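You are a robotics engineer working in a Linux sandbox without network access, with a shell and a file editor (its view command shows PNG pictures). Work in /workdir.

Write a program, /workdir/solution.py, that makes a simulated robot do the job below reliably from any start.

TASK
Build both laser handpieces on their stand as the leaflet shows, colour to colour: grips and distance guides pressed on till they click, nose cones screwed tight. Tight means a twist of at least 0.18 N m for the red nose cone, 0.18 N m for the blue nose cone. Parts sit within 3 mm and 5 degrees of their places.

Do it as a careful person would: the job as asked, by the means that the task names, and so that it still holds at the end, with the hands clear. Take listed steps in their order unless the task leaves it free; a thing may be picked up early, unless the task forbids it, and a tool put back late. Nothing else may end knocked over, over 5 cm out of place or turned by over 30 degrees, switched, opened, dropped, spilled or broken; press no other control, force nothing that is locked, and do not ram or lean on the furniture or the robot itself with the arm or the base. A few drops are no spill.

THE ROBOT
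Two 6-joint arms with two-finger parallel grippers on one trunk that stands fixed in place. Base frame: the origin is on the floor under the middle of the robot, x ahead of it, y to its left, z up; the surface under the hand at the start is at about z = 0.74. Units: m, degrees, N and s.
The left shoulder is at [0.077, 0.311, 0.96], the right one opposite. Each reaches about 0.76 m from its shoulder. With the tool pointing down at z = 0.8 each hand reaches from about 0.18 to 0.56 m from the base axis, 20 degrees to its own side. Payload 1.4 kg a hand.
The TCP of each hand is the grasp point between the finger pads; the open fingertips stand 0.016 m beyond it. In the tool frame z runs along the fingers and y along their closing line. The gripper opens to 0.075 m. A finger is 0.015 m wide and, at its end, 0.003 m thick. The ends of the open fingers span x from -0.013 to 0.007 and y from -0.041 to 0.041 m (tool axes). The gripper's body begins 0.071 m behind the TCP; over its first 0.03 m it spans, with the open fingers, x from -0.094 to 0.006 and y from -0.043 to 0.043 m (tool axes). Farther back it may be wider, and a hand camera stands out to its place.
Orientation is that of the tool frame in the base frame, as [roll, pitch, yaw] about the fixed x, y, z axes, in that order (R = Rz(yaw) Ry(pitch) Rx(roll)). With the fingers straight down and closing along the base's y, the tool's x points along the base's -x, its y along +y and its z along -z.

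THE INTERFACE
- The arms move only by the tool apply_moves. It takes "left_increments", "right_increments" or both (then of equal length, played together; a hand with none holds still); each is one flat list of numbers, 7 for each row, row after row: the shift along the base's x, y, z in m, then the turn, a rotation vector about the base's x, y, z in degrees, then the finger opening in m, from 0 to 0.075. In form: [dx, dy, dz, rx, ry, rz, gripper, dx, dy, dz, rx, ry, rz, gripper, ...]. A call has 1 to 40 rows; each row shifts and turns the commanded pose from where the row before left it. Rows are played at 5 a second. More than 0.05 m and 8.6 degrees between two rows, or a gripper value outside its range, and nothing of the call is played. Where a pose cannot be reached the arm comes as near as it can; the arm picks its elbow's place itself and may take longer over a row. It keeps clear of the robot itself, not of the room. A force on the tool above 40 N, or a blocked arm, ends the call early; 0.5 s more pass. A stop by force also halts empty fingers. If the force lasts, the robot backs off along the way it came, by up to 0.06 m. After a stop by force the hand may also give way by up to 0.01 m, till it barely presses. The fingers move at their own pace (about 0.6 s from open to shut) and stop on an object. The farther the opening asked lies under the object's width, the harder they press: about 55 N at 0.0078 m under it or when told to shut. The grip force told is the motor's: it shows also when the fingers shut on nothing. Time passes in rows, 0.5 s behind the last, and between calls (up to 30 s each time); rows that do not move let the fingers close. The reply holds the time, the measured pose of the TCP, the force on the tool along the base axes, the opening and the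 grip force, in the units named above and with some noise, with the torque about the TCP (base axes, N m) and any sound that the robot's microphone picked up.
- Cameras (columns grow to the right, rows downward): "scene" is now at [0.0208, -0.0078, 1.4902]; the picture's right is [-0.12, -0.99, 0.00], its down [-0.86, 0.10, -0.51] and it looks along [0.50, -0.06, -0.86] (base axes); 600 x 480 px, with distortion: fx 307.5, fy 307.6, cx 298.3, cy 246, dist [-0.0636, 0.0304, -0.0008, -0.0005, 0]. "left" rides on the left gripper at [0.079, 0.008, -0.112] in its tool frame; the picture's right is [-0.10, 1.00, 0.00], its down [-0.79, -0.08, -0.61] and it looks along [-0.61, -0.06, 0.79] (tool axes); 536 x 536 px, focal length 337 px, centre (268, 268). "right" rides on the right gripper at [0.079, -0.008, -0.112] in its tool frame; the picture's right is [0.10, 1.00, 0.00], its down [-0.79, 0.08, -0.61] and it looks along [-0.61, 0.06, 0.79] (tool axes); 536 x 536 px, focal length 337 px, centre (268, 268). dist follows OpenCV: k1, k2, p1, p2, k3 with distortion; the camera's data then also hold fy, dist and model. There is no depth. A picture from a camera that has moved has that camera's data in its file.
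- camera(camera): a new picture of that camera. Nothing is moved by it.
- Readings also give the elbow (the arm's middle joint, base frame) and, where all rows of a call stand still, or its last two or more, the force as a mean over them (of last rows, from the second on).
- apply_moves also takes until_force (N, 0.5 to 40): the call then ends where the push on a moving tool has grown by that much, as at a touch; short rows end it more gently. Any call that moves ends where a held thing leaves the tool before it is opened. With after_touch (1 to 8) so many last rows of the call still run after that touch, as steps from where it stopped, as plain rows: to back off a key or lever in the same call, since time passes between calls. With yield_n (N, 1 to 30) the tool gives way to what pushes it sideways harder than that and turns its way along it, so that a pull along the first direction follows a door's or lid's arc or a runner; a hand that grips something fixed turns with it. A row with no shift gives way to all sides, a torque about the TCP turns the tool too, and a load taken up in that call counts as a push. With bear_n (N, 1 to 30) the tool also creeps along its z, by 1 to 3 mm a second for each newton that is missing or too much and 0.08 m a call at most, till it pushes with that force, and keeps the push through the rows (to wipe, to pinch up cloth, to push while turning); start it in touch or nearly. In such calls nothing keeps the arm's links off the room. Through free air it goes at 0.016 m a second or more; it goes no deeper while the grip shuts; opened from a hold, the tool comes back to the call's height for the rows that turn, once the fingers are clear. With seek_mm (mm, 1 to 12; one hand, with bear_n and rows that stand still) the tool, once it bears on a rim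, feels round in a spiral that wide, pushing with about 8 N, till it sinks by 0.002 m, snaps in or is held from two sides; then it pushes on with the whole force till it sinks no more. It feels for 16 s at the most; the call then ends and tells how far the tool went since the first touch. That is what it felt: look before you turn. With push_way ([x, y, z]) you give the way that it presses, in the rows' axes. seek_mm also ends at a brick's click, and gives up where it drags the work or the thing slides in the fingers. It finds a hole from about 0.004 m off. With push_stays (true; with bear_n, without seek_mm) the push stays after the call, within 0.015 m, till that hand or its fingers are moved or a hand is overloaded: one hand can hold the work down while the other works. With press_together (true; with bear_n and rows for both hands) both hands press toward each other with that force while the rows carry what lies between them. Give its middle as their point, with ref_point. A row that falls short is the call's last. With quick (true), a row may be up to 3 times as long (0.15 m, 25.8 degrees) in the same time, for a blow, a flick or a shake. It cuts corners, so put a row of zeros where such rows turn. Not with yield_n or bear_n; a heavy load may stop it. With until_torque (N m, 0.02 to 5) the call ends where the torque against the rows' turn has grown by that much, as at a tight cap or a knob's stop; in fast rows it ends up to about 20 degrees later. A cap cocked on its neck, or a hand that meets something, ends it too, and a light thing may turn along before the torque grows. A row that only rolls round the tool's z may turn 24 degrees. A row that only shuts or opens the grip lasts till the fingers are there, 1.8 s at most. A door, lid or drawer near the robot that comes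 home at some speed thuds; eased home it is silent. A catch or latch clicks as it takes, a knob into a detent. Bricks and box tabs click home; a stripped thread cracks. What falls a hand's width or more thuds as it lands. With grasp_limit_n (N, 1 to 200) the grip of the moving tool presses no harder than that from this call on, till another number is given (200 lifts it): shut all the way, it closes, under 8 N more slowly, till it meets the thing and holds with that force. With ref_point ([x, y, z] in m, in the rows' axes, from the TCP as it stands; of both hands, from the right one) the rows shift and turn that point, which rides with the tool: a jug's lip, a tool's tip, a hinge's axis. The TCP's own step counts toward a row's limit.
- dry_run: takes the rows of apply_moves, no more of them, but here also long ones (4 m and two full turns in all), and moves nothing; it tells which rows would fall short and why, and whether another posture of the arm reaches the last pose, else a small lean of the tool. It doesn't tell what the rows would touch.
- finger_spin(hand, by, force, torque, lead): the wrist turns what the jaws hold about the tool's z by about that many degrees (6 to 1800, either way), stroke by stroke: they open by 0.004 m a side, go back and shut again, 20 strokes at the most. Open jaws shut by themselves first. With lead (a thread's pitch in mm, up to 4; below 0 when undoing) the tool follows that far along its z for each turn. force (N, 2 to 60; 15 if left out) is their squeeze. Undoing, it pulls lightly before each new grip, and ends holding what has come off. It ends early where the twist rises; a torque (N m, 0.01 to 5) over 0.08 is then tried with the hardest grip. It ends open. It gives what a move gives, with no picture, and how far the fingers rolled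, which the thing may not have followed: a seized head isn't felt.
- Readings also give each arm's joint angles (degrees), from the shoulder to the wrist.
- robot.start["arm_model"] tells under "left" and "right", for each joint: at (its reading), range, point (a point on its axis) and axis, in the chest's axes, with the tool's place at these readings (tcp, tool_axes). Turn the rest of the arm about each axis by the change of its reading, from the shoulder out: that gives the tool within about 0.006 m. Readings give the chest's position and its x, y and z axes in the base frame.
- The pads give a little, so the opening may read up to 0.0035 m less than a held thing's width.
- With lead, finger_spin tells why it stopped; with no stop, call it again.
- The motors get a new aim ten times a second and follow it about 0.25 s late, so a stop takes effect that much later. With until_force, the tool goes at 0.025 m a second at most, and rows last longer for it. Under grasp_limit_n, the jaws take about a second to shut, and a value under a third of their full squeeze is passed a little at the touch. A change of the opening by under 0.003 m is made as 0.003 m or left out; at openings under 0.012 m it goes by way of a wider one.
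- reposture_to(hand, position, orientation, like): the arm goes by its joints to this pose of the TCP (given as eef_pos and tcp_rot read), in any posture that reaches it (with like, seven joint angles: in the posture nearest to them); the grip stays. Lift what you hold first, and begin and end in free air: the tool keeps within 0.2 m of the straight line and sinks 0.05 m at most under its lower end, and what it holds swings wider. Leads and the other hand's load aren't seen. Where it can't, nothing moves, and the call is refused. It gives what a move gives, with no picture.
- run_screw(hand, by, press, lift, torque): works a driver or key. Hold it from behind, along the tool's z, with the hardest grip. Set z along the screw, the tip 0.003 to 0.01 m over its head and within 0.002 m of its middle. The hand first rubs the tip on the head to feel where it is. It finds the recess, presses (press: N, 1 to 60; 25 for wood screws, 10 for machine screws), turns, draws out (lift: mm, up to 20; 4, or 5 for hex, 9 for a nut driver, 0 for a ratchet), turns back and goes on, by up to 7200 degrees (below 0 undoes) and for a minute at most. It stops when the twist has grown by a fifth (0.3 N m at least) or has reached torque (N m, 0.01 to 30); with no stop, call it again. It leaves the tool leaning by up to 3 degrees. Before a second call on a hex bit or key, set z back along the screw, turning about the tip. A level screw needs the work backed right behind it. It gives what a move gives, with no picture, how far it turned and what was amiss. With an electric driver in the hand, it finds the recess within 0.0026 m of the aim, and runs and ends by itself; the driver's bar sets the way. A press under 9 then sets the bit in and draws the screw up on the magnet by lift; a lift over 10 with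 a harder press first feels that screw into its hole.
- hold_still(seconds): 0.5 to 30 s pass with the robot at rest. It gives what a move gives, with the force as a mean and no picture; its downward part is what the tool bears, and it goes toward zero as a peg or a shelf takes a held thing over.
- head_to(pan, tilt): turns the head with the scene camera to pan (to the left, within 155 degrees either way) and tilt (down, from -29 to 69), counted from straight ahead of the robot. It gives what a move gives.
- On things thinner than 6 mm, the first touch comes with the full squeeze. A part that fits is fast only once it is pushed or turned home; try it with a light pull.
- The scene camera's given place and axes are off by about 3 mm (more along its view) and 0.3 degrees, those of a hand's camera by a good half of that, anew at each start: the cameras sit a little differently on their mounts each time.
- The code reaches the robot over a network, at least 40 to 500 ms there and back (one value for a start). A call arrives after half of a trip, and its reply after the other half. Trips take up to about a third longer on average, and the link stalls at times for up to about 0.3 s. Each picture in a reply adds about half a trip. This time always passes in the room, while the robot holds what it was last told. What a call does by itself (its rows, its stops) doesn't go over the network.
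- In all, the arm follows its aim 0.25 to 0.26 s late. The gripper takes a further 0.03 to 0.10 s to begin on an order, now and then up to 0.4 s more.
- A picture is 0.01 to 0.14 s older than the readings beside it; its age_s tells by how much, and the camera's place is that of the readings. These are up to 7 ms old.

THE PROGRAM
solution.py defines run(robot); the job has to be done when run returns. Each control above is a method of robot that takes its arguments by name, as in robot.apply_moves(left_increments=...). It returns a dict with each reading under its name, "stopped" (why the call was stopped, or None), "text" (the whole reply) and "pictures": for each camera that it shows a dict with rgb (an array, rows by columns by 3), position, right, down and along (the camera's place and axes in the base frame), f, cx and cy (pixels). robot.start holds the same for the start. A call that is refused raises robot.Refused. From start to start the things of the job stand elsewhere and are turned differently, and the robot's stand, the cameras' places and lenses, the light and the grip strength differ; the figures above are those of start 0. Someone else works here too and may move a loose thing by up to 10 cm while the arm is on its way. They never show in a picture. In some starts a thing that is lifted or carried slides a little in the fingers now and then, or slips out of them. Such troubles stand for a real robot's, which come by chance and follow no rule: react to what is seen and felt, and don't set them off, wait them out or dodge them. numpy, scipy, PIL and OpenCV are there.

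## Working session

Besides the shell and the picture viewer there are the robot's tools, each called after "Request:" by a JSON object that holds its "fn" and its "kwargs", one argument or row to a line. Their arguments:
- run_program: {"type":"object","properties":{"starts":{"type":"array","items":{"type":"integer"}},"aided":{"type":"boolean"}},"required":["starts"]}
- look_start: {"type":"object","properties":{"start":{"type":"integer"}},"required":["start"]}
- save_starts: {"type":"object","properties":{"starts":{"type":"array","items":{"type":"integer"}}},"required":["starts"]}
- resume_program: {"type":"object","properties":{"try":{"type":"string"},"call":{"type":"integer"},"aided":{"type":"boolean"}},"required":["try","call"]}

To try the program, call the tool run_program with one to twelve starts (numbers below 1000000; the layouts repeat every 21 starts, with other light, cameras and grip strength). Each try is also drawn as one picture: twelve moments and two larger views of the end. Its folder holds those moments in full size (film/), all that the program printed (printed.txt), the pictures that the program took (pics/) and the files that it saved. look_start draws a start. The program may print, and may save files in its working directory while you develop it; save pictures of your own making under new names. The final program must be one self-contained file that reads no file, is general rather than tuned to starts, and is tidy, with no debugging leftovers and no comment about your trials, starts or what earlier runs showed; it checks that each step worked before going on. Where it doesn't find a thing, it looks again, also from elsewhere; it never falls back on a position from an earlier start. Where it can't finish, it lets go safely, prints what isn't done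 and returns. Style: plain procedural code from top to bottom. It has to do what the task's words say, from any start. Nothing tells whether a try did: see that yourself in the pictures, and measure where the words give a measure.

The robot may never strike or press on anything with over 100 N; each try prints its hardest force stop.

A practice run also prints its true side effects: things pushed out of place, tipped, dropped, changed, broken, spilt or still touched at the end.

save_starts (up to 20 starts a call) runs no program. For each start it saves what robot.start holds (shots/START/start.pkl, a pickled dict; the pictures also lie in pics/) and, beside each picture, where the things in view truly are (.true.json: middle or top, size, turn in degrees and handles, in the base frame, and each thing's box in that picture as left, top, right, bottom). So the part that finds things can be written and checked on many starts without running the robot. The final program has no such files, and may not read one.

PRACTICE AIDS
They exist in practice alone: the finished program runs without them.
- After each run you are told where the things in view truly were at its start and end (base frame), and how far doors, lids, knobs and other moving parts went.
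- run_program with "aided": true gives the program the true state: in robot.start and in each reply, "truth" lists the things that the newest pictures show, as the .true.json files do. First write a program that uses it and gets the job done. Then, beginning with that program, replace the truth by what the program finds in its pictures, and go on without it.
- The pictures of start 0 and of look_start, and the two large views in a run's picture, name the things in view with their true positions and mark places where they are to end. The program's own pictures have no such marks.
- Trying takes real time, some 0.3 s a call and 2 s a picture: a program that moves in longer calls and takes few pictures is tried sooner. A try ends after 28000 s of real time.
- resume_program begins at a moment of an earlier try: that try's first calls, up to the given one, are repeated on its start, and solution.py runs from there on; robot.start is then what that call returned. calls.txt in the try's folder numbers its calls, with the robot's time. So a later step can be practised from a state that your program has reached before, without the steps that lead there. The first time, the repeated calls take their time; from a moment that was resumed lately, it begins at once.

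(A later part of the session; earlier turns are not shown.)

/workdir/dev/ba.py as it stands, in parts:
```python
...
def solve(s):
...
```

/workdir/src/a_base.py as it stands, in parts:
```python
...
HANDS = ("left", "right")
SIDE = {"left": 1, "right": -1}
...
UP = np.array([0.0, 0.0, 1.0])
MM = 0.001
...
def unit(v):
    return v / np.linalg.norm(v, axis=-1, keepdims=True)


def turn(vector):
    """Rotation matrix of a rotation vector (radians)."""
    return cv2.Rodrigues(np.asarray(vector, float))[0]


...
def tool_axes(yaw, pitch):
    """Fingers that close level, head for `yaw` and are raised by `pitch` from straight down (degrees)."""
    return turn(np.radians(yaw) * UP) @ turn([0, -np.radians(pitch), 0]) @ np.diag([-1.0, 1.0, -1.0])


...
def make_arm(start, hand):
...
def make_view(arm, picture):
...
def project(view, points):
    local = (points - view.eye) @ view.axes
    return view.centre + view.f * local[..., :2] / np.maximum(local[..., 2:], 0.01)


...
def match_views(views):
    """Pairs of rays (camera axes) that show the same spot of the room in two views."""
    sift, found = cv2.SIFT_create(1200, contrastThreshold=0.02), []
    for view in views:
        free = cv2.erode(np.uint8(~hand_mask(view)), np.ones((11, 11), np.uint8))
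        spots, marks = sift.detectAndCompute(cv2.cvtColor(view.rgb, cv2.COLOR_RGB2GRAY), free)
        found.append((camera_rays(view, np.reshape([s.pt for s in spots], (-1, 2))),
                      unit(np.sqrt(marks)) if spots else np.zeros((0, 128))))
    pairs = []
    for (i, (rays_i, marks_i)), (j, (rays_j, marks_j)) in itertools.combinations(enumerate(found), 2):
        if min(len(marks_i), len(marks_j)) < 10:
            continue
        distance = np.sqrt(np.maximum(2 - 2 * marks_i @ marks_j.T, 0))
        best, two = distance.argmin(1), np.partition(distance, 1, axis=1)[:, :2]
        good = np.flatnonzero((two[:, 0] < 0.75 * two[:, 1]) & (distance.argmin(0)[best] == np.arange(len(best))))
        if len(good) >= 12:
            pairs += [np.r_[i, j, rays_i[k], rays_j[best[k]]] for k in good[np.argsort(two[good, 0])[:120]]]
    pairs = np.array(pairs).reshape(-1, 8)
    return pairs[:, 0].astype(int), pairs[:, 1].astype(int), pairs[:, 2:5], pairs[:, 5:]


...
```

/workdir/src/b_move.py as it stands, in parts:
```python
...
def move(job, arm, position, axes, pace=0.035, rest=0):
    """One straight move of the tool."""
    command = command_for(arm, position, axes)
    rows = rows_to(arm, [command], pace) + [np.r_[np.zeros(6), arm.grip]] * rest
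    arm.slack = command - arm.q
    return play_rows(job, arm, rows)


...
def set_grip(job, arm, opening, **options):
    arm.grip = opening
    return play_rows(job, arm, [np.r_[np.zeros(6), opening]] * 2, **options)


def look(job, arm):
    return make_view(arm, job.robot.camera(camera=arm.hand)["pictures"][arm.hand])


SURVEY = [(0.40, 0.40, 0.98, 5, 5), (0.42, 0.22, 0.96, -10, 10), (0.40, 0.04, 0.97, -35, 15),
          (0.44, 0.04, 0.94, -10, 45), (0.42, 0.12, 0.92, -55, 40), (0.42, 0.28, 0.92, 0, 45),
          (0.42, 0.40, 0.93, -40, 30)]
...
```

Request:
{"fn": "run_program", "kwargs": {
  "starts": [0,2,7]
}}

```text
start 0: the program ran to its end; ended at 117 s after 121 calls; force stops 0; side effects: none; picture: runs/007_start0/film.png
truly, at the start (base frame, m): handpiece stand middle [0.516, 0.048, 0.762], turned 168.0 degrees; red focus lens middle [0.48, -0.195, 0.757], turned -90.0 degrees; tip lens middle [0.525, -0.215, 0.752], turned -90.0 degrees; blue focus lens middle [0.48, -0.285, 0.757], turned -90.0 degrees; tip lens middle [0.525, -0.265, 0.752], turned -90.0 degrees; red handpiece grip middle [0.565, 0.215, 0.792], turned -90.0 degrees; red nose cone middle [0.485, 0.305, 0.77], turned -90.0 degrees; red distance guide middle [0.57, -0.298, 0.771], turned -90.0 degrees; blue handpiece grip middle [0.565, 0.305, 0.792], turned -90.0 degrees; blue nose cone middle [0.485, 0.215, 0.77], turned -90.0 degrees; blue distance guide middle [0.57, -0.182, 0.771], turned -90.0 degrees; grip tray middle [0.525, 0.26, 0.747], turned -90.0 degrees; optics tray middle [0.525, -0.24, 0.747], turned -90.0 degrees
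truly, at the end (base frame, m): handpiece stand middle [0.516, 0.048, 0.762], turned 168.0 degrees; red focus lens middle [0.48, -0.195, 0.757], turned -90.0 degrees; tip lens middle [0.525, -0.215, 0.752], turned -90.0 degrees; blue focus lens middle [0.48, -0.285, 0.757], turned -90.0 degrees; tip lens middle [0.525, -0.265, 0.752], turned -90.0 degrees; red handpiece grip middle [0.565, 0.215, 0.792], turned -90.0 degrees; red nose cone middle [0.485, 0.305, 0.77], turned -90.0 degrees; red distance guide middle [0.57, -0.298, 0.771], turned -90.0 degrees; blue handpiece grip middle [0.565, 0.305, 0.792], turned -90.0 degrees; blue nose cone middle [0.485, 0.215, 0.77], turned -90.0 degrees; blue distance guide middle [0.57, -0.182, 0.771], turned -90.0 degrees; handpiece leaflet middle [0.764, 0.104, 0.873], turned -90.0 degrees; grip tray middle [0.525, 0.26, 0.747], turned -90.0 degrees; optics tray middle [0.525, -0.24, 0.747], turned -90.0 degrees

start 2: the program ran to its end; ended at 138 s after 121 calls; force stops 0; side effects: none; picture: runs/007_start2/film.png
truly, at the start (base frame, m): handpiece stand middle [0.512, 0.029, 0.762], turned 14.0 degrees; red focus lens middle [0.48, -0.195, 0.757], turned -90.0 degrees; tip lens middle [0.525, -0.215, 0.752], turned -90.0 degrees; blue focus lens middle [0.48, -0.285, 0.757], turned -90.0 degrees; tip lens middle [0.525, -0.265, 0.752], turned -90.0 degrees; red handpiece grip middle [0.569, 0.195, 0.792], turned -90.0 degrees; red nose cone middle [0.488, 0.284, 0.77], turned -90.0 degrees; red distance guide middle [0.57, -0.298, 0.771], turned -90.0 degrees; blue handpiece grip middle [0.568, 0.285, 0.792], turned -90.0 degrees; blue nose cone middle [0.489, 0.194, 0.77], turned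 -90.0 degrees; blue distance guide middle [0.57, -0.182, 0.771], turned -90.0 degrees; grip tray middle [0.529, 0.24, 0.747], turned -90.0 degrees; optics tray middle [0.525, -0.24, 0.747], turned -90.0 degrees
truly, at the end (base frame, m): handpiece stand middle [0.512, 0.029, 0.762], turned 14.0 degrees; red focus lens middle [0.48, -0.195, 0.757], turned -90.0 degrees; tip lens middle [0.525, -0.215, 0.752], turned -90.0 degrees; blue focus lens middle [0.48, -0.285, 0.757], turned -90.0 degrees; tip lens middle [0.525, -0.265, 0.752], turned -90.0 degrees; red handpiece grip middle [0.569, 0.195, 0.792], turned -90.0 degrees; red nose cone middle [0.488, 0.284, 0.77], turned -90.0 degrees; red distance guide middle [0.57, -0.298, 0.771], turned -90.0 degrees; blue handpiece grip middle [0.568, 0.285, 0.792], turned -90.0 degrees; blue nose cone middle [0.489, 0.194, 0.77], turned -90.0 degrees; blue distance guide middle [0.57, -0.182, 0.771], turned -90.0 degrees; grip tray middle [0.529, 0.24, 0.747], turned -90.0 degrees; handpiece leaflet middle [0.759, -0.059, 0.873], turned -91.0 degrees; optics tray middle [0.525, -0.24, 0.747], turned -90.0 degrees

start 7: the program ran to its end; ended at 118 s after 121 calls; force stops 0; side effects: none; picture: runs/007_start7/film.png
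truly, at the start (base frame, m): handpiece stand middle [0.503, -0.007, 0.762], turned -152.0 degrees; red focus lens middle [0.48, -0.195, 0.757], turned -90.0 degrees; tip lens middle [0.525, -0.215, 0.752], turned -90.0 degrees; blue focus lens middle [0.48, -0.285, 0.757], turned -90.0 degrees; tip lens middle [0.525, -0.265, 0.752], turned -90.0 degrees; red handpiece grip middle [0.567, 0.202, 0.792], turned -88.0 degrees; red nose cone middle [0.484, 0.289, 0.77], turned -88.0 degrees; red distance guide middle [0.57, -0.298, 0.771], turned -90.0 degrees; blue handpiece grip middle [0.564, 0.292, 0.792], turned -88.0 degrees; blue nose cone middle [0.487, 0.199, 0.77], turned -88.0 degrees; blue distance guide middle [0.57, -0.182, 0.771], turned -90.0 degrees; optics tray middle [0.525, -0.24, 0.747], turned -90.0 degrees; grip tray middle [0.526, 0.245, 0.747], turned -88.0 degrees
truly, at the end (base frame, m): handpiece stand middle [0.503, -0.007, 0.762], turned -152.0 degrees; red focus lens middle [0.48, -0.195, 0.757], turned -90.0 degrees; tip lens middle [0.525, -0.215, 0.752], turned -90.0 degrees; blue focus lens middle [0.48, -0.285, 0.757], turned -90.0 degrees; tip lens middle [0.525, -0.265, 0.752], turned -90.0 degrees; red handpiece grip middle [0.567, 0.202, 0.792], turned -88.0 degrees; red nose cone middle [0.484, 0.289, 0.77], turned -88.0 degrees; red distance guide middle [0.57, -0.298, 0.771], turned -90.0 degrees; blue handpiece grip middle [0.564, 0.292, 0.792], turned -88.0 degrees; blue nose cone middle [0.487, 0.199, 0.77], turned -88.0 degrees; blue distance guide middle [0.57, -0.182, 0.771], turned -90.0 degrees; grip tray middle [0.526, 0.245, 0.747], turned -88.0 degrees; optics tray middle [0.525, -0.24, 0.747], turned -90.0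 degrees; handpiece leaflet middle [0.796, 0.121, 0.873], turned -106.0 degrees
```

```bash
cd /workdir; python3 -c "import matplotlib; print(matplotlib.__version__)"; cat > /tmp/t.py <<'EOF'
import sys,pickle,time; sys.path.insert(0,'/workdir/src')
from a_base import *
np.set_printoptions(precision=2,suppress=True,linewidth=220)
W=np.full((900,1500,3),255,np.uint8)
for c,s in enumerate((0,2,7)):
    L=pickle.load(open(f'runs/007_start{s}/log.pkl','rb'))
    qc=np.degrees([l[2] for l in L]);q=np.degrees([l[3] for l in L])
    for j in range(6):
        y=(qc-q)[:,j];x=np.arange(len(y))
        pts=np.c_[c*500+x*4+5,j*150+75-y*50].astype(int)
        for k in (-1,0,1): cv2.line(W,(c*500,j*150+75+50*k),(c*500+490,j*150+75+50*k),(200,200,200) if k else (0,0,0))
        cv2.polylines(W,[pts],False,(200,0,0))
        for p in pts: cv2.circle(W,tuple(p),1,(0,0,255),-1)
    if s==0:
        for i in range(0,34): print(L[i][0],(q[i]-q[4]),(L[i][5]-L[4][5])*1e3)
cv2.imwrite('/tmp/m.png',W)
EOF
python3 /tmp/t.py
```

```text
idle [-0.03 -0.2   0.32  0.04  0.    0.03] [-1.2  1.  -0.5]
idle [-0.03 -0.02  0.03  0.02 -0.02 -0.01] [-0.1  0.3 -0.1]
idle [-0.02 -0.01  0.03  0.01 -0.02 -0.  ] [-0.1  0.2 -0.1]
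idle [-0.02  0.    0.01 -0.   -0.02 -0.  ] [ 0.   0.1 -0.1]
idle [0. 0. 0. 0. 0. 0.] [0. 0. 0.]
fine [ 0.04  0.04  0.02 -0.29  0.01  0.01] [ 0.6 -0.8  0.2]
fine [ 0.16  0.14  0.02 -0.68  0.11  0.02] [ 1.3 -2.2  0.3]
fine [ 0.31  0.21  0.04 -0.96  0.24  0.03] [ 1.5 -3.4  0.2]
fine [ 0.31  0.28  0.06 -1.14  0.24  0.03] [ 1.9 -3.7  0. ]
fine [ 0.35  0.4   0.09 -1.5   0.27  0.01] [ 2.7 -4.5 -0.4]
fine [ 0.61  0.68  0.09 -1.58  0.71  0.2 ] [ 2.2 -5.5 -2.6]
fine [ 0.61  0.66  0.25 -1.73  0.72  0.2 ] [ 2.  -5.4 -3.1]
fine [ 0.65  0.66  0.53 -1.93  0.72  0.22] [ 1.3 -5.4 -4.5]
fine [ 0.66  0.92  0.51 -2.    0.7   0.6 ] [ 1.2 -5.9 -6.5]
fine [ 0.67  0.96  0.64 -2.06  0.7   0.6 ] [ 0.8 -5.7 -7.5]
fine [ 0.75  1.12  0.6  -2.07  0.71  0.72] [ 0.5 -6.5 -8.6]
fine [ 0.89  1.19  0.73 -2.18  1.12  0.87] [ 0.2 -6.4 -9.8]
fine [ 0.9   1.19  0.81 -2.25  1.12  0.87] [  0.   -6.4 -10.2]
fine [ 0.91  1.22  1.04 -2.46  1.12  0.88] [ -0.4  -6.3 -11.5]
fine [ 1.07  1.29  1.28 -2.73  1.22  0.99] [ -1.3  -7.2 -13. ]
fine [ 1.24  1.65  1.26 -2.51  1.46  1.2 ] [ -2.6  -7.5 -16.4]
fine [ 1.24  1.68  1.28 -2.53  1.46  1.2 ] [ -2.7  -7.5 -16.8]
fine [ 1.27  1.75  1.33 -2.65  1.47  1.26] [ -2.7  -7.8 -17.4]
fine [ 1.29  1.79  1.65 -2.93  1.49  1.27] [ -3.3  -7.6 -19.2]
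fine [ 1.54  2.1   1.68 -3.13  1.7   1.41] [ -4.   -9.2 -21.6]
fine [ 1.63  2.26  1.66 -3.1   2.    1.41] [ -4.1  -9.1 -22.8]
fine [ 1.81  2.27  1.71 -3.15  2.11  1.57] [ -4.8 -10.2 -23.1]
fine [ 1.81  2.45  1.68 -3.28  2.12  1.58] [ -4.5 -10.5 -24.2]
fine [ 1.92  2.68  1.73 -3.35  2.18  1.92] [ -5.2 -11.2 -26.3]
fine [ 2.1   2.83  1.95 -3.57  2.53  2.04] [ -6.  -11.5 -28.5]
fine [ 2.15  2.79  1.99 -3.59  2.54  2.11] [ -6.3 -11.9 -28.4]
fine [ 2.14  2.82  1.96 -3.56  2.54  2.1 ] [ -6.3 -11.8 -28.5]
fine [ 2.13  2.81  1.95 -3.56  2.54  2.1 ] [ -6.2 -11.8 -28.4]
fine [ 2.1   2.82  1.95 -3.57  2.4   2.08] [ -6.2 -11.9 -28.4]Traceback (most recent call last):
  File "<string>", line 1, in <module>
    import matplotlib; print(matplotlib.__version__)
    ^^^^^^^^^^^^^^^^^
ModuleNotFoundError: No module named 'matplotlib'
```

View /tmp/m.png

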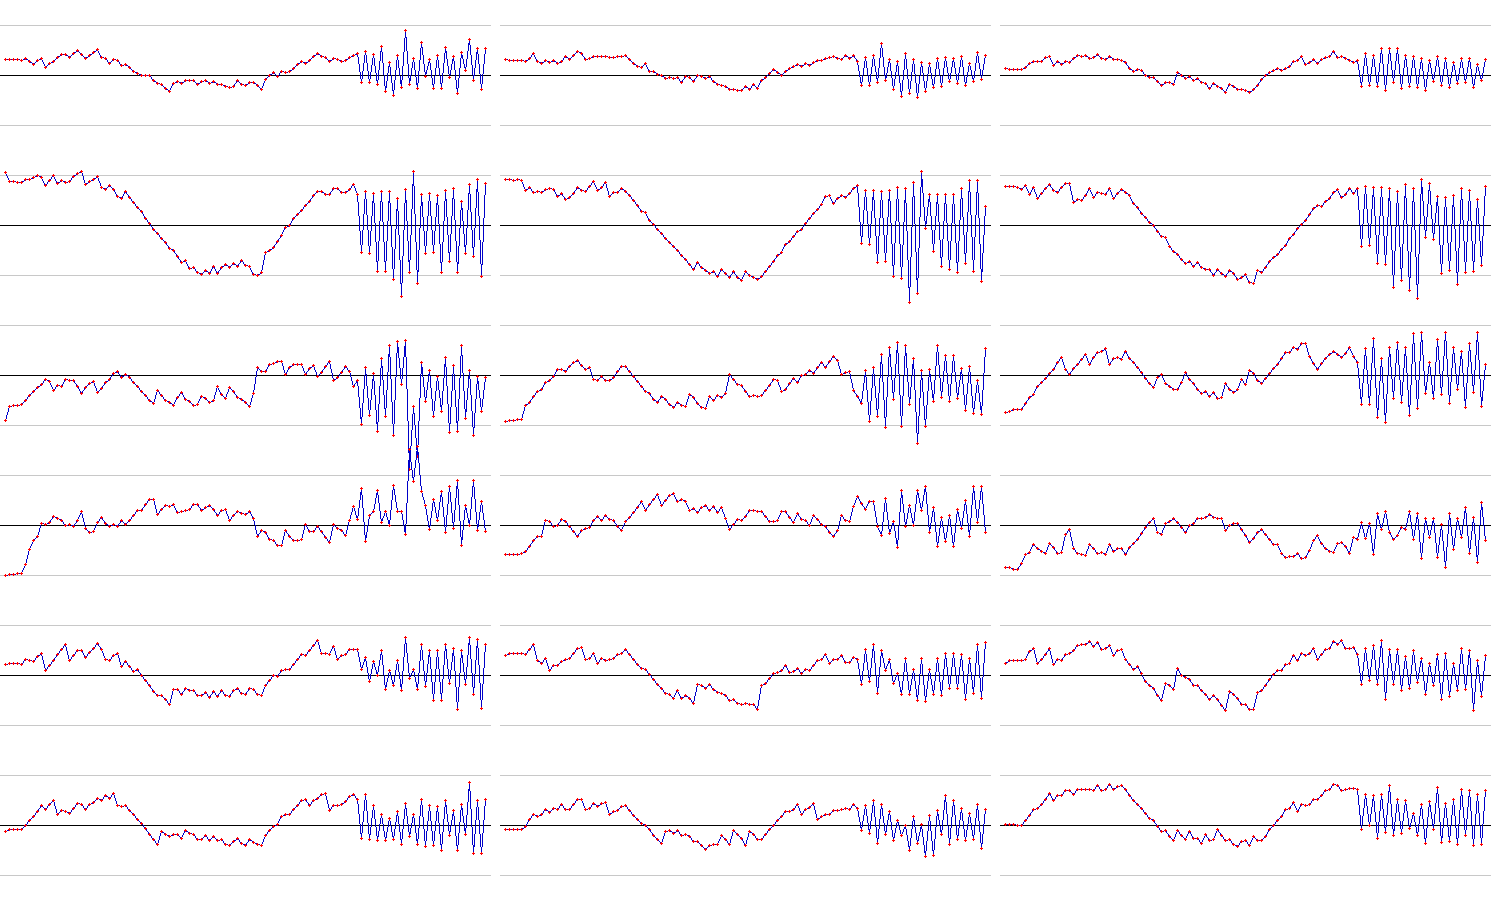

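```bash
cd /workdir; cat > src/c_see.py <<'EOF'


# ---------------------------------------------------------------- seeing

def prepare(view):
    """Adds the linear colours, the colour maps and the mask of the own hand to a view."""
    rgb = view.rgb.astype(np.float32)
    view.soft = cv2.GaussianBlur((rgb / 255) ** 1.6, (0, 0), 0.7)
    r, g, b = cv2.split(cv2.GaussianBlur(rgb, (0, 0), 0.7))
    view.tint = {"red": np.clip(((r - np.maximum(g, b)) / (r + 25) - 0.33) / 0.22, 0, 1),
                 "blue": np.clip(((b - np.maximum(r, 0.8 * g)) / (b + 25) - 0.2) / 0.2, 0, 1),
                 "gold": np.clip(((np.minimum(g, 0.9 * r) - b) / (g + 25) - 0.2) / 0.2, 0, 1)}
    view.hidden = hand_mask(view)
    return view


def sample(image, pixels):
    flat = pixels.reshape(-1, 2).astype(np.float32)
    padded = np.pad(flat, ((0, -len(flat) % 1024), (0, 0))).reshape(-1, 1024, 2)
    values = cv2.remap(image, padded, None, cv2.INTER_LINEAR, borderMode=cv2.BORDER_REPLICATE)
    return values.reshape((-1,) + image.shape[2:])[:len(flat)].reshape(pixels.shape[:-1] + image.shape[2:])


def in_sight(view, pixels, border=3):
    height, width = view.hidden.shape
    x, y = np.round(pixels[..., 0]).astype(int), np.round(pixels[..., 1]).astype(int)
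    inside = (x >= border) & (x < width - border) & (y >= border) & (y < height - border)
    return inside & ~view.hidden[np.clip(y, 0, height - 1), np.clip(x, 0, width - 1)]


def outline(edges, foot, axis, eye):
    """Points on the visible edges of a turned part, a second point outside each, and the edge that each belongs to."""
    rise = (eye - foot) @ axis
    far = np.linalg.norm(eye - foot - rise * axis)
    front = (eye - foot - rise * axis) / far
    across = np.cross(axis, front)
    rows = []
    for number, (form, *size) in enumerate(edges):
        if form == "wall":
            r0, h0, r1, h1 = np.array(size[:4]) * MM
            share = np.tile(np.linspace(0, 1, int((size[3] - size[1]) / 1.2) + 2), 2)
            r, h, slope = r0 + share * (r1 - r0), h0 + share * (h1 - h0), (r1 - r0) / (h1 - h0)
            angle = np.arccos(np.clip((r + slope * (rise - h)) / far, -1, 1)) * np.repeat([1, -1], len(share) // 2)
            along, outward = np.c_[slope + 0 * r, 1 + 0 * r, 0 * r], np.c_[1 + 0 * r, 0 * r]
        else:
            angle = np.radians({"near": np.linspace(-66, 66, 17), "far": np.linspace(105, 255, 17),
                                "round": np.linspace(0, 360, 48, endpoint=False)}[form])
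            r, h = size[0] * MM + 0 * angle, size[1] * MM + 0 * angle
            along = np.c_[0 * r, 0 * r, 1 + 0 * r]
        rows.append(np.c_[r, h, angle, along, number + 0 * r])
    r, h, angle, d_r, d_h, d_angle, number = np.concatenate(rows).T[..., None]
    out = np.cos(angle) * front + np.sin(angle) * across
    return foot + r * out + h * axis, d_r * out + d_h * axis + d_angle * np.cross(axis, out), number[:, 0].astype(int)


def edge_offsets(view, edges, colour, foot, axis, reach):
    """Looks across each predicted edge point for the edge in the picture.

    Returns the points, the picture normals, how far off the edge lies (pixels) and how clear it is (0 to 1)."""
    points, tangents, number = outline(edges, foot, axis, view.eye)
    pixels = project(view, points)
    normals = unit(project(view, points + 1e-4 * tangents) - pixels + 1e-12) @ np.array([[0, 1], [-1, 0]])
    steps = np.arange(-reach - 1.5, reach + 1.6, 0.5)
    line = pixels[:, None] + steps[:, None] * normals[:, None]
    colours, tint = sample(view.soft, line), sample(view.tint[colour], line)
    contrast = np.linalg.norm(colours[:, 2:] - colours[:, :-2], axis=2)[:, 1:-1]
    light = np.linalg.norm(colours[:, 4:] + colours[:, :-4], axis=2) + 0.12
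    tinted = np.array([edge[-1] == "tint" for edge in edges])[number]
    gate = np.where(tinted[:, None], np.abs(tint[:, 4:] - tint[:, :-4]), 1.0)
    peak = (contrast[:, 1:-1] >= contrast[:, 2:]) & (contrast[:, 1:-1] > contrast[:, :-2])
    clear = np.clip(contrast / light / 0.09, 0, 1) ** 2 * np.clip(gate / 0.4, 0, 1)
    score = peak * (clear * (contrast / light) ** 0.3 * np.exp(-0.5 * (steps[2:-2] / reach) ** 2))[:, 1:-1]
    best, each = score.argmax(1) + 1, np.arange(len(points))
    low, top, high = (contrast[each, best + k] for k in (-1, 0, 1))
    offset = steps[2:-2][best] + 0.25 * (high - low) / np.maximum(2 * top - low - high, 1e-9)
    seen = in_sight(view, line[:, [0, -1]]).all(1) & ((points - view.eye) @ view.axes[:, 2] > 0.03)
    found = score.max(1) > 0
    return points[seen], normals[seen], np.where(found, offset, 0)[seen], (found * clear[each, best])[seen], number[seen]


def fit_part(views, edges, colour, foot, axis=UP, loose=(5 * MM, 5 * MM, 5 * MM), lean=1e-4, reach=5.0):
    """Fits a turned part's foot point and axis to the edges in the views.

    `loose` (three lengths or a covariance) and `lean` (radians) tell how far off the first guess may be."""
    prior = np.zeros((6, 6))
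    prior[:3, :3] = np.linalg.inv(loose if np.ndim(loose) == 2 else np.diag(np.square(loose)))
    prior[3:, 3:] = np.eye(3) / lean ** 2
    x, first_foot, first_axis = np.zeros(6), foot, axis
    for window in [reach, reach, max(reach * 0.6, 2), max(reach * 0.6, 2), 2.0, 2.0, 1.5, 1.5]:
        normal, pull, support, count = prior.copy(), -prior @ x, 0.0, 0
        for view in views:
            points, normals, offsets, clear, _ = edge_offsets(view, edges, colour, foot, axis, window)
            if len(points) < 8:
                continue
            shift = np.stack([np.sum((project(view, points + 1e-5 * d) - project(view, points)) * normals, 1) / 1e-5
                              for d in np.eye(3)], 1)
            jacobian = np.c_[shift, np.cross(points - foot, shift)]
            weight = clear / (1 + (offsets / (0.4 * window)) ** 2)
            normal += (jacobian.T * weight) @ jacobian
            pull += (jacobian.T * weight) @ offsets
            support, count = support + np.sum(clear * (np.abs(offsets) < 1)), count + len(points)
        x = x + np.linalg.solve(normal, pull)
        foot, axis = first_foot + x[:3], turn(x[3:]) @ first_axis
    return Record(foot=foot, axis=axis, share=support / max(count, 1), support=support,
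                  doubt=np.linalg.inv(normal))
EOF
cat > dev/lib.py <<'EOF'
import pickle,time,sys,glob,json
exec(''.join(open(f).read() for f in sorted(glob.glob('/workdir/src/[a-y]_*.py'))))
np.set_printoptions(precision=2,suppress=True,linewidth=220)
if 'hand_mask' not in globals():
  def hand_mask(view):
    m=np.zeros(view.rgb.shape[:2],np.uint8)
    pts=np.array([(25,385),(180,220),(192,230),(192,420),(275,420),(275,375),(368,372),(352,205),(536,360),(536,536),(90,536)])
    if view.hand=='right': pts[:,0]=536-pts[:,0]
    a=np.array([(0,420),(25,385),(180,222),(192,230),(192,420),(275,420),(275,375),(372,372),(352,205),(536,360),(536,536),(0,536)])
    if view.hand=='right': a[:,0]=536-a[:,0]
    cv2.fillPoly(m,[a],1); return m>0
def rect(view,foot,rmax=24,h0=-6,h1=60,k=10,axis=UP):
    w=unit(np.cross(axis,view.eye-foot))
    r,h=np.meshgrid(np.arange(-rmax,rmax,1/k),np.arange(h1,h0,-1/k))
    px=project(view,foot+MM*(r[...,None]*w+h[...,None]*axis)).astype(np.float32)
    im=cv2.remap(view.rgb,px,None,cv2.INTER_CUBIC)
    im=np.uint8(255*(im/255.)**0.7)[...,::-1].copy()
    for x in range(-20,21,5):
        for y in range(0,h1,5): cv2.circle(im,(int((x+rmax)*k),int((h1-y)*k)),2 if x%10==0 and y%10==0 else 1,(0,255,0),-1)
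    for y in range(0,h1,10): cv2.putText(im,str(y),(0,int((h1-y)*k)),0,0.4,(0,255,255))
    return im
def overlay(view,edges,colour,foot,axis=UP,size=130,k=3,mid=0.02):
    c=project(view,foot+mid*axis)
    M=np.array([[-k,0,k*(c[0]+size/2)],[0,-k,k*(c[1]+size/2)]])
    im=cv2.warpAffine(view.rgb[...,::-1],M,(size*k,size*k),flags=cv2.INTER_CUBIC)
    im=np.uint8(255*(im/255.)**0.8)
    pts,n,off,cl,num=edge_offsets(view,edges,colour,foot,axis,2.0)
    for p,nn,o,w in zip(project(view,pts),n,off,cl):
        q=M@np.r_[p,1];cv2.circle(im,tuple((q*16).round().astype(int)),16,(0,255,0) if w>0.4 and abs(o)<1 else (255,0,255),-1,cv2.LINE_AA,4)
    return im
def sheet(ims,name='/tmp/m.png',c=4):
    h=max(i.shape[0] for i in ims);w=max(i.shape[1] for i in ims)
    ims=[np.pad(i,((0,h-i.shape[0]),(0,w-i.shape[1]),(0,0))) for i in ims]
    c=min(c,len(ims))
    while len(ims)%c: ims.append(ims[0]*0)
    cv2.imwrite(name,np.vstack([np.hstack(ims[i:i+c]) for i in range(0,len(ims),c)]))
EOF
cat > /tmp/t.py <<'EOF'
exec(open('/workdir/dev/lib.py').read())
D=pickle.load(open('runs/006_start0/log.pkl','rb'))
C=[prepare(v) for v in D['close']];V=[prepare(v) for v in D['views']];T=D['truth']
E={'handpiece grip':[('wall',17.5,65,17.5,83,'tint'),('near',17.5,63,'tint')],
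 'nose cone':[('near',19.3,17,'tint'),('near',19,23,'tint'),('wall',19.3,18,19,22,'tint')],
 'focus lens':[('wall',11,13,11,24,'tint'),('near',11,12,'tint'),('round',8.5,26,'tint')],
 'distance guide':[('wall',16,1,16,20,'tint'),('near',16,0,'tint')],
 'tip lens':[('wall',9,1,9,14,'tint'),('near',9,0,'tint'),('round',7,16,'tint')]}
out=[]
for name,idx in (('red handpiece grip',[5,9,10]),('blue nose cone',[5,6,7,9]),('red focus lens',[15,16,18]),('tip lens',[15,16,17,19,21]),('blue distance guide',[15,17,18,19])):
    col=name.split()[0].replace('tip','gold');e=E[name.replace('red ','').replace('blue ','')]
    foot=np.r_[T[name]['centre'][:2],0.744]
    vs=[C[i] for i in idx]
    f=fit_part(vs,e,col,foot,reach=14);f=fit_part(vs,e,col,f.foot);print(name,(f.foot-foot)*1e3,f.share)
    for v in vs[:2] if 'grip' not in name else vs[1:2]:
        g=fit_part([v],e,col,f.foot,loose=(.001,.001,.001)).foot
        if 'grip' in name: out+=[rect(v,g,h0=-6,h1=55,k=9),rect(v,g,h0=44,h1=105,k=9)]
        else: out.append(rect(v,g,h0=-6,h1=55,k=9))
sheet([out[i] for i in (0,1,2,8,4,6)],c=3)
EOF
python3 /tmp/t.py
```

```text
red handpiece grip [  9.93 -13.66  -6.38] 0.7074491
blue nose cone [ 11.37 -11.41 -10.09] 0.33514598
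red focus lens [ 1.2   4.9  -9.27] 0.05393736
tip lens [-10.78   0.64   3.85] 0.04160821
blue distance guide [ -3.87 -15.04  -6.04] 0.59239775
```

View /tmp/m.png

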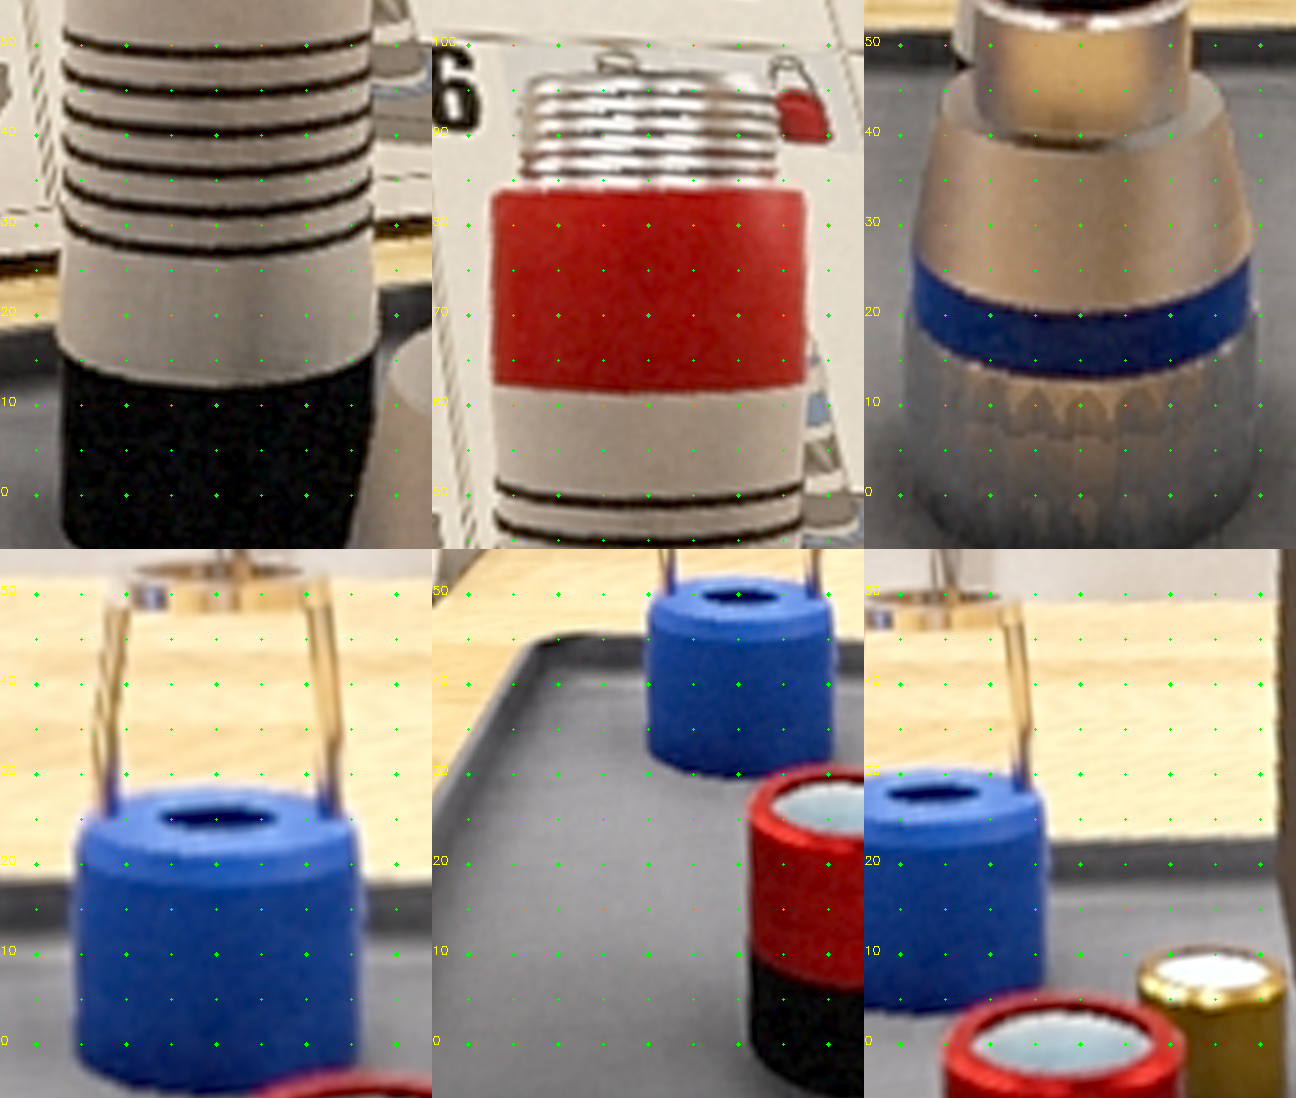

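```bash
cd /workdir; cat > /tmp/body.py <<'EOF'

import pickle,time
def run(robot):
    job=Record(robot=robot,arms={h:make_arm(robot.start,h) for h in HANDS})
    views=[];T={}
    def truth(r):
        for t in r.get('truth',[]):
            n=t['name']
            if n=='tip lens' and n in T and np.linalg.norm(np.subtract(T[n]['centre'],t['centre']))>0.01: n+='2'
            T[n]=t
    truth(robot.start)
    for h in HANDS:
        a=job.arms[h];s=SIDE[h]
        for x, y, z, yaw, pitch in SURVEY+[(0.40,0.25,0.86,-5,45),(0.42,0.02,0.88,-35,50),(0.40,0.1,0.95,-30,25)]:
            move(job, a, np.array([x, s * y, z]), tool_axes(s * yaw, pitch), rest=1)
            r=robot.camera(camera=h);truth(r);views.append(make_view(a,r['pictures'][h]))
        move(job,a,np.array([0.35,s*0.3,0.95]),tool_axes(0,30))
    # each hand looks at the fingers of the other
    L,R=job.arms['left'],job.arms['right'];fing=[]
    for a,b in ((L,R),(R,L)):
        s=SIDE[a.hand]
        move(job,b,np.array([0.33,-s*0.2,0.97]),tool_axes(s*70,40))
        move(job,a,np.array([0.42,-s*0.02,0.93]),tool_axes(-s*20,45))
        move(job,b,np.array([0.39,-s*0.1,0.985]),tool_axes(s*70,45),rest=1)
        for g in (0.075,0.03):
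            set_grip(job,a,g);set_grip(job,a,g);fing.append((look(job,a),look(job,b)))
        set_grip(job,a,0.075)
        move(job,b,np.array([0.33,-s*0.25,0.97]),tool_axes(s*40,40))
        move(job,a,np.array([0.33,s*0.25,0.97]),tool_axes(-s*40,40))
    pickle.dump(dict(views=views,fing=fing,arms=job.arms,truth=T),open('log.pkl','wb'))
EOF
cat src/a_base.py src/b_move.py /tmp/body.py > solution.py
```

```text
(no output)
```

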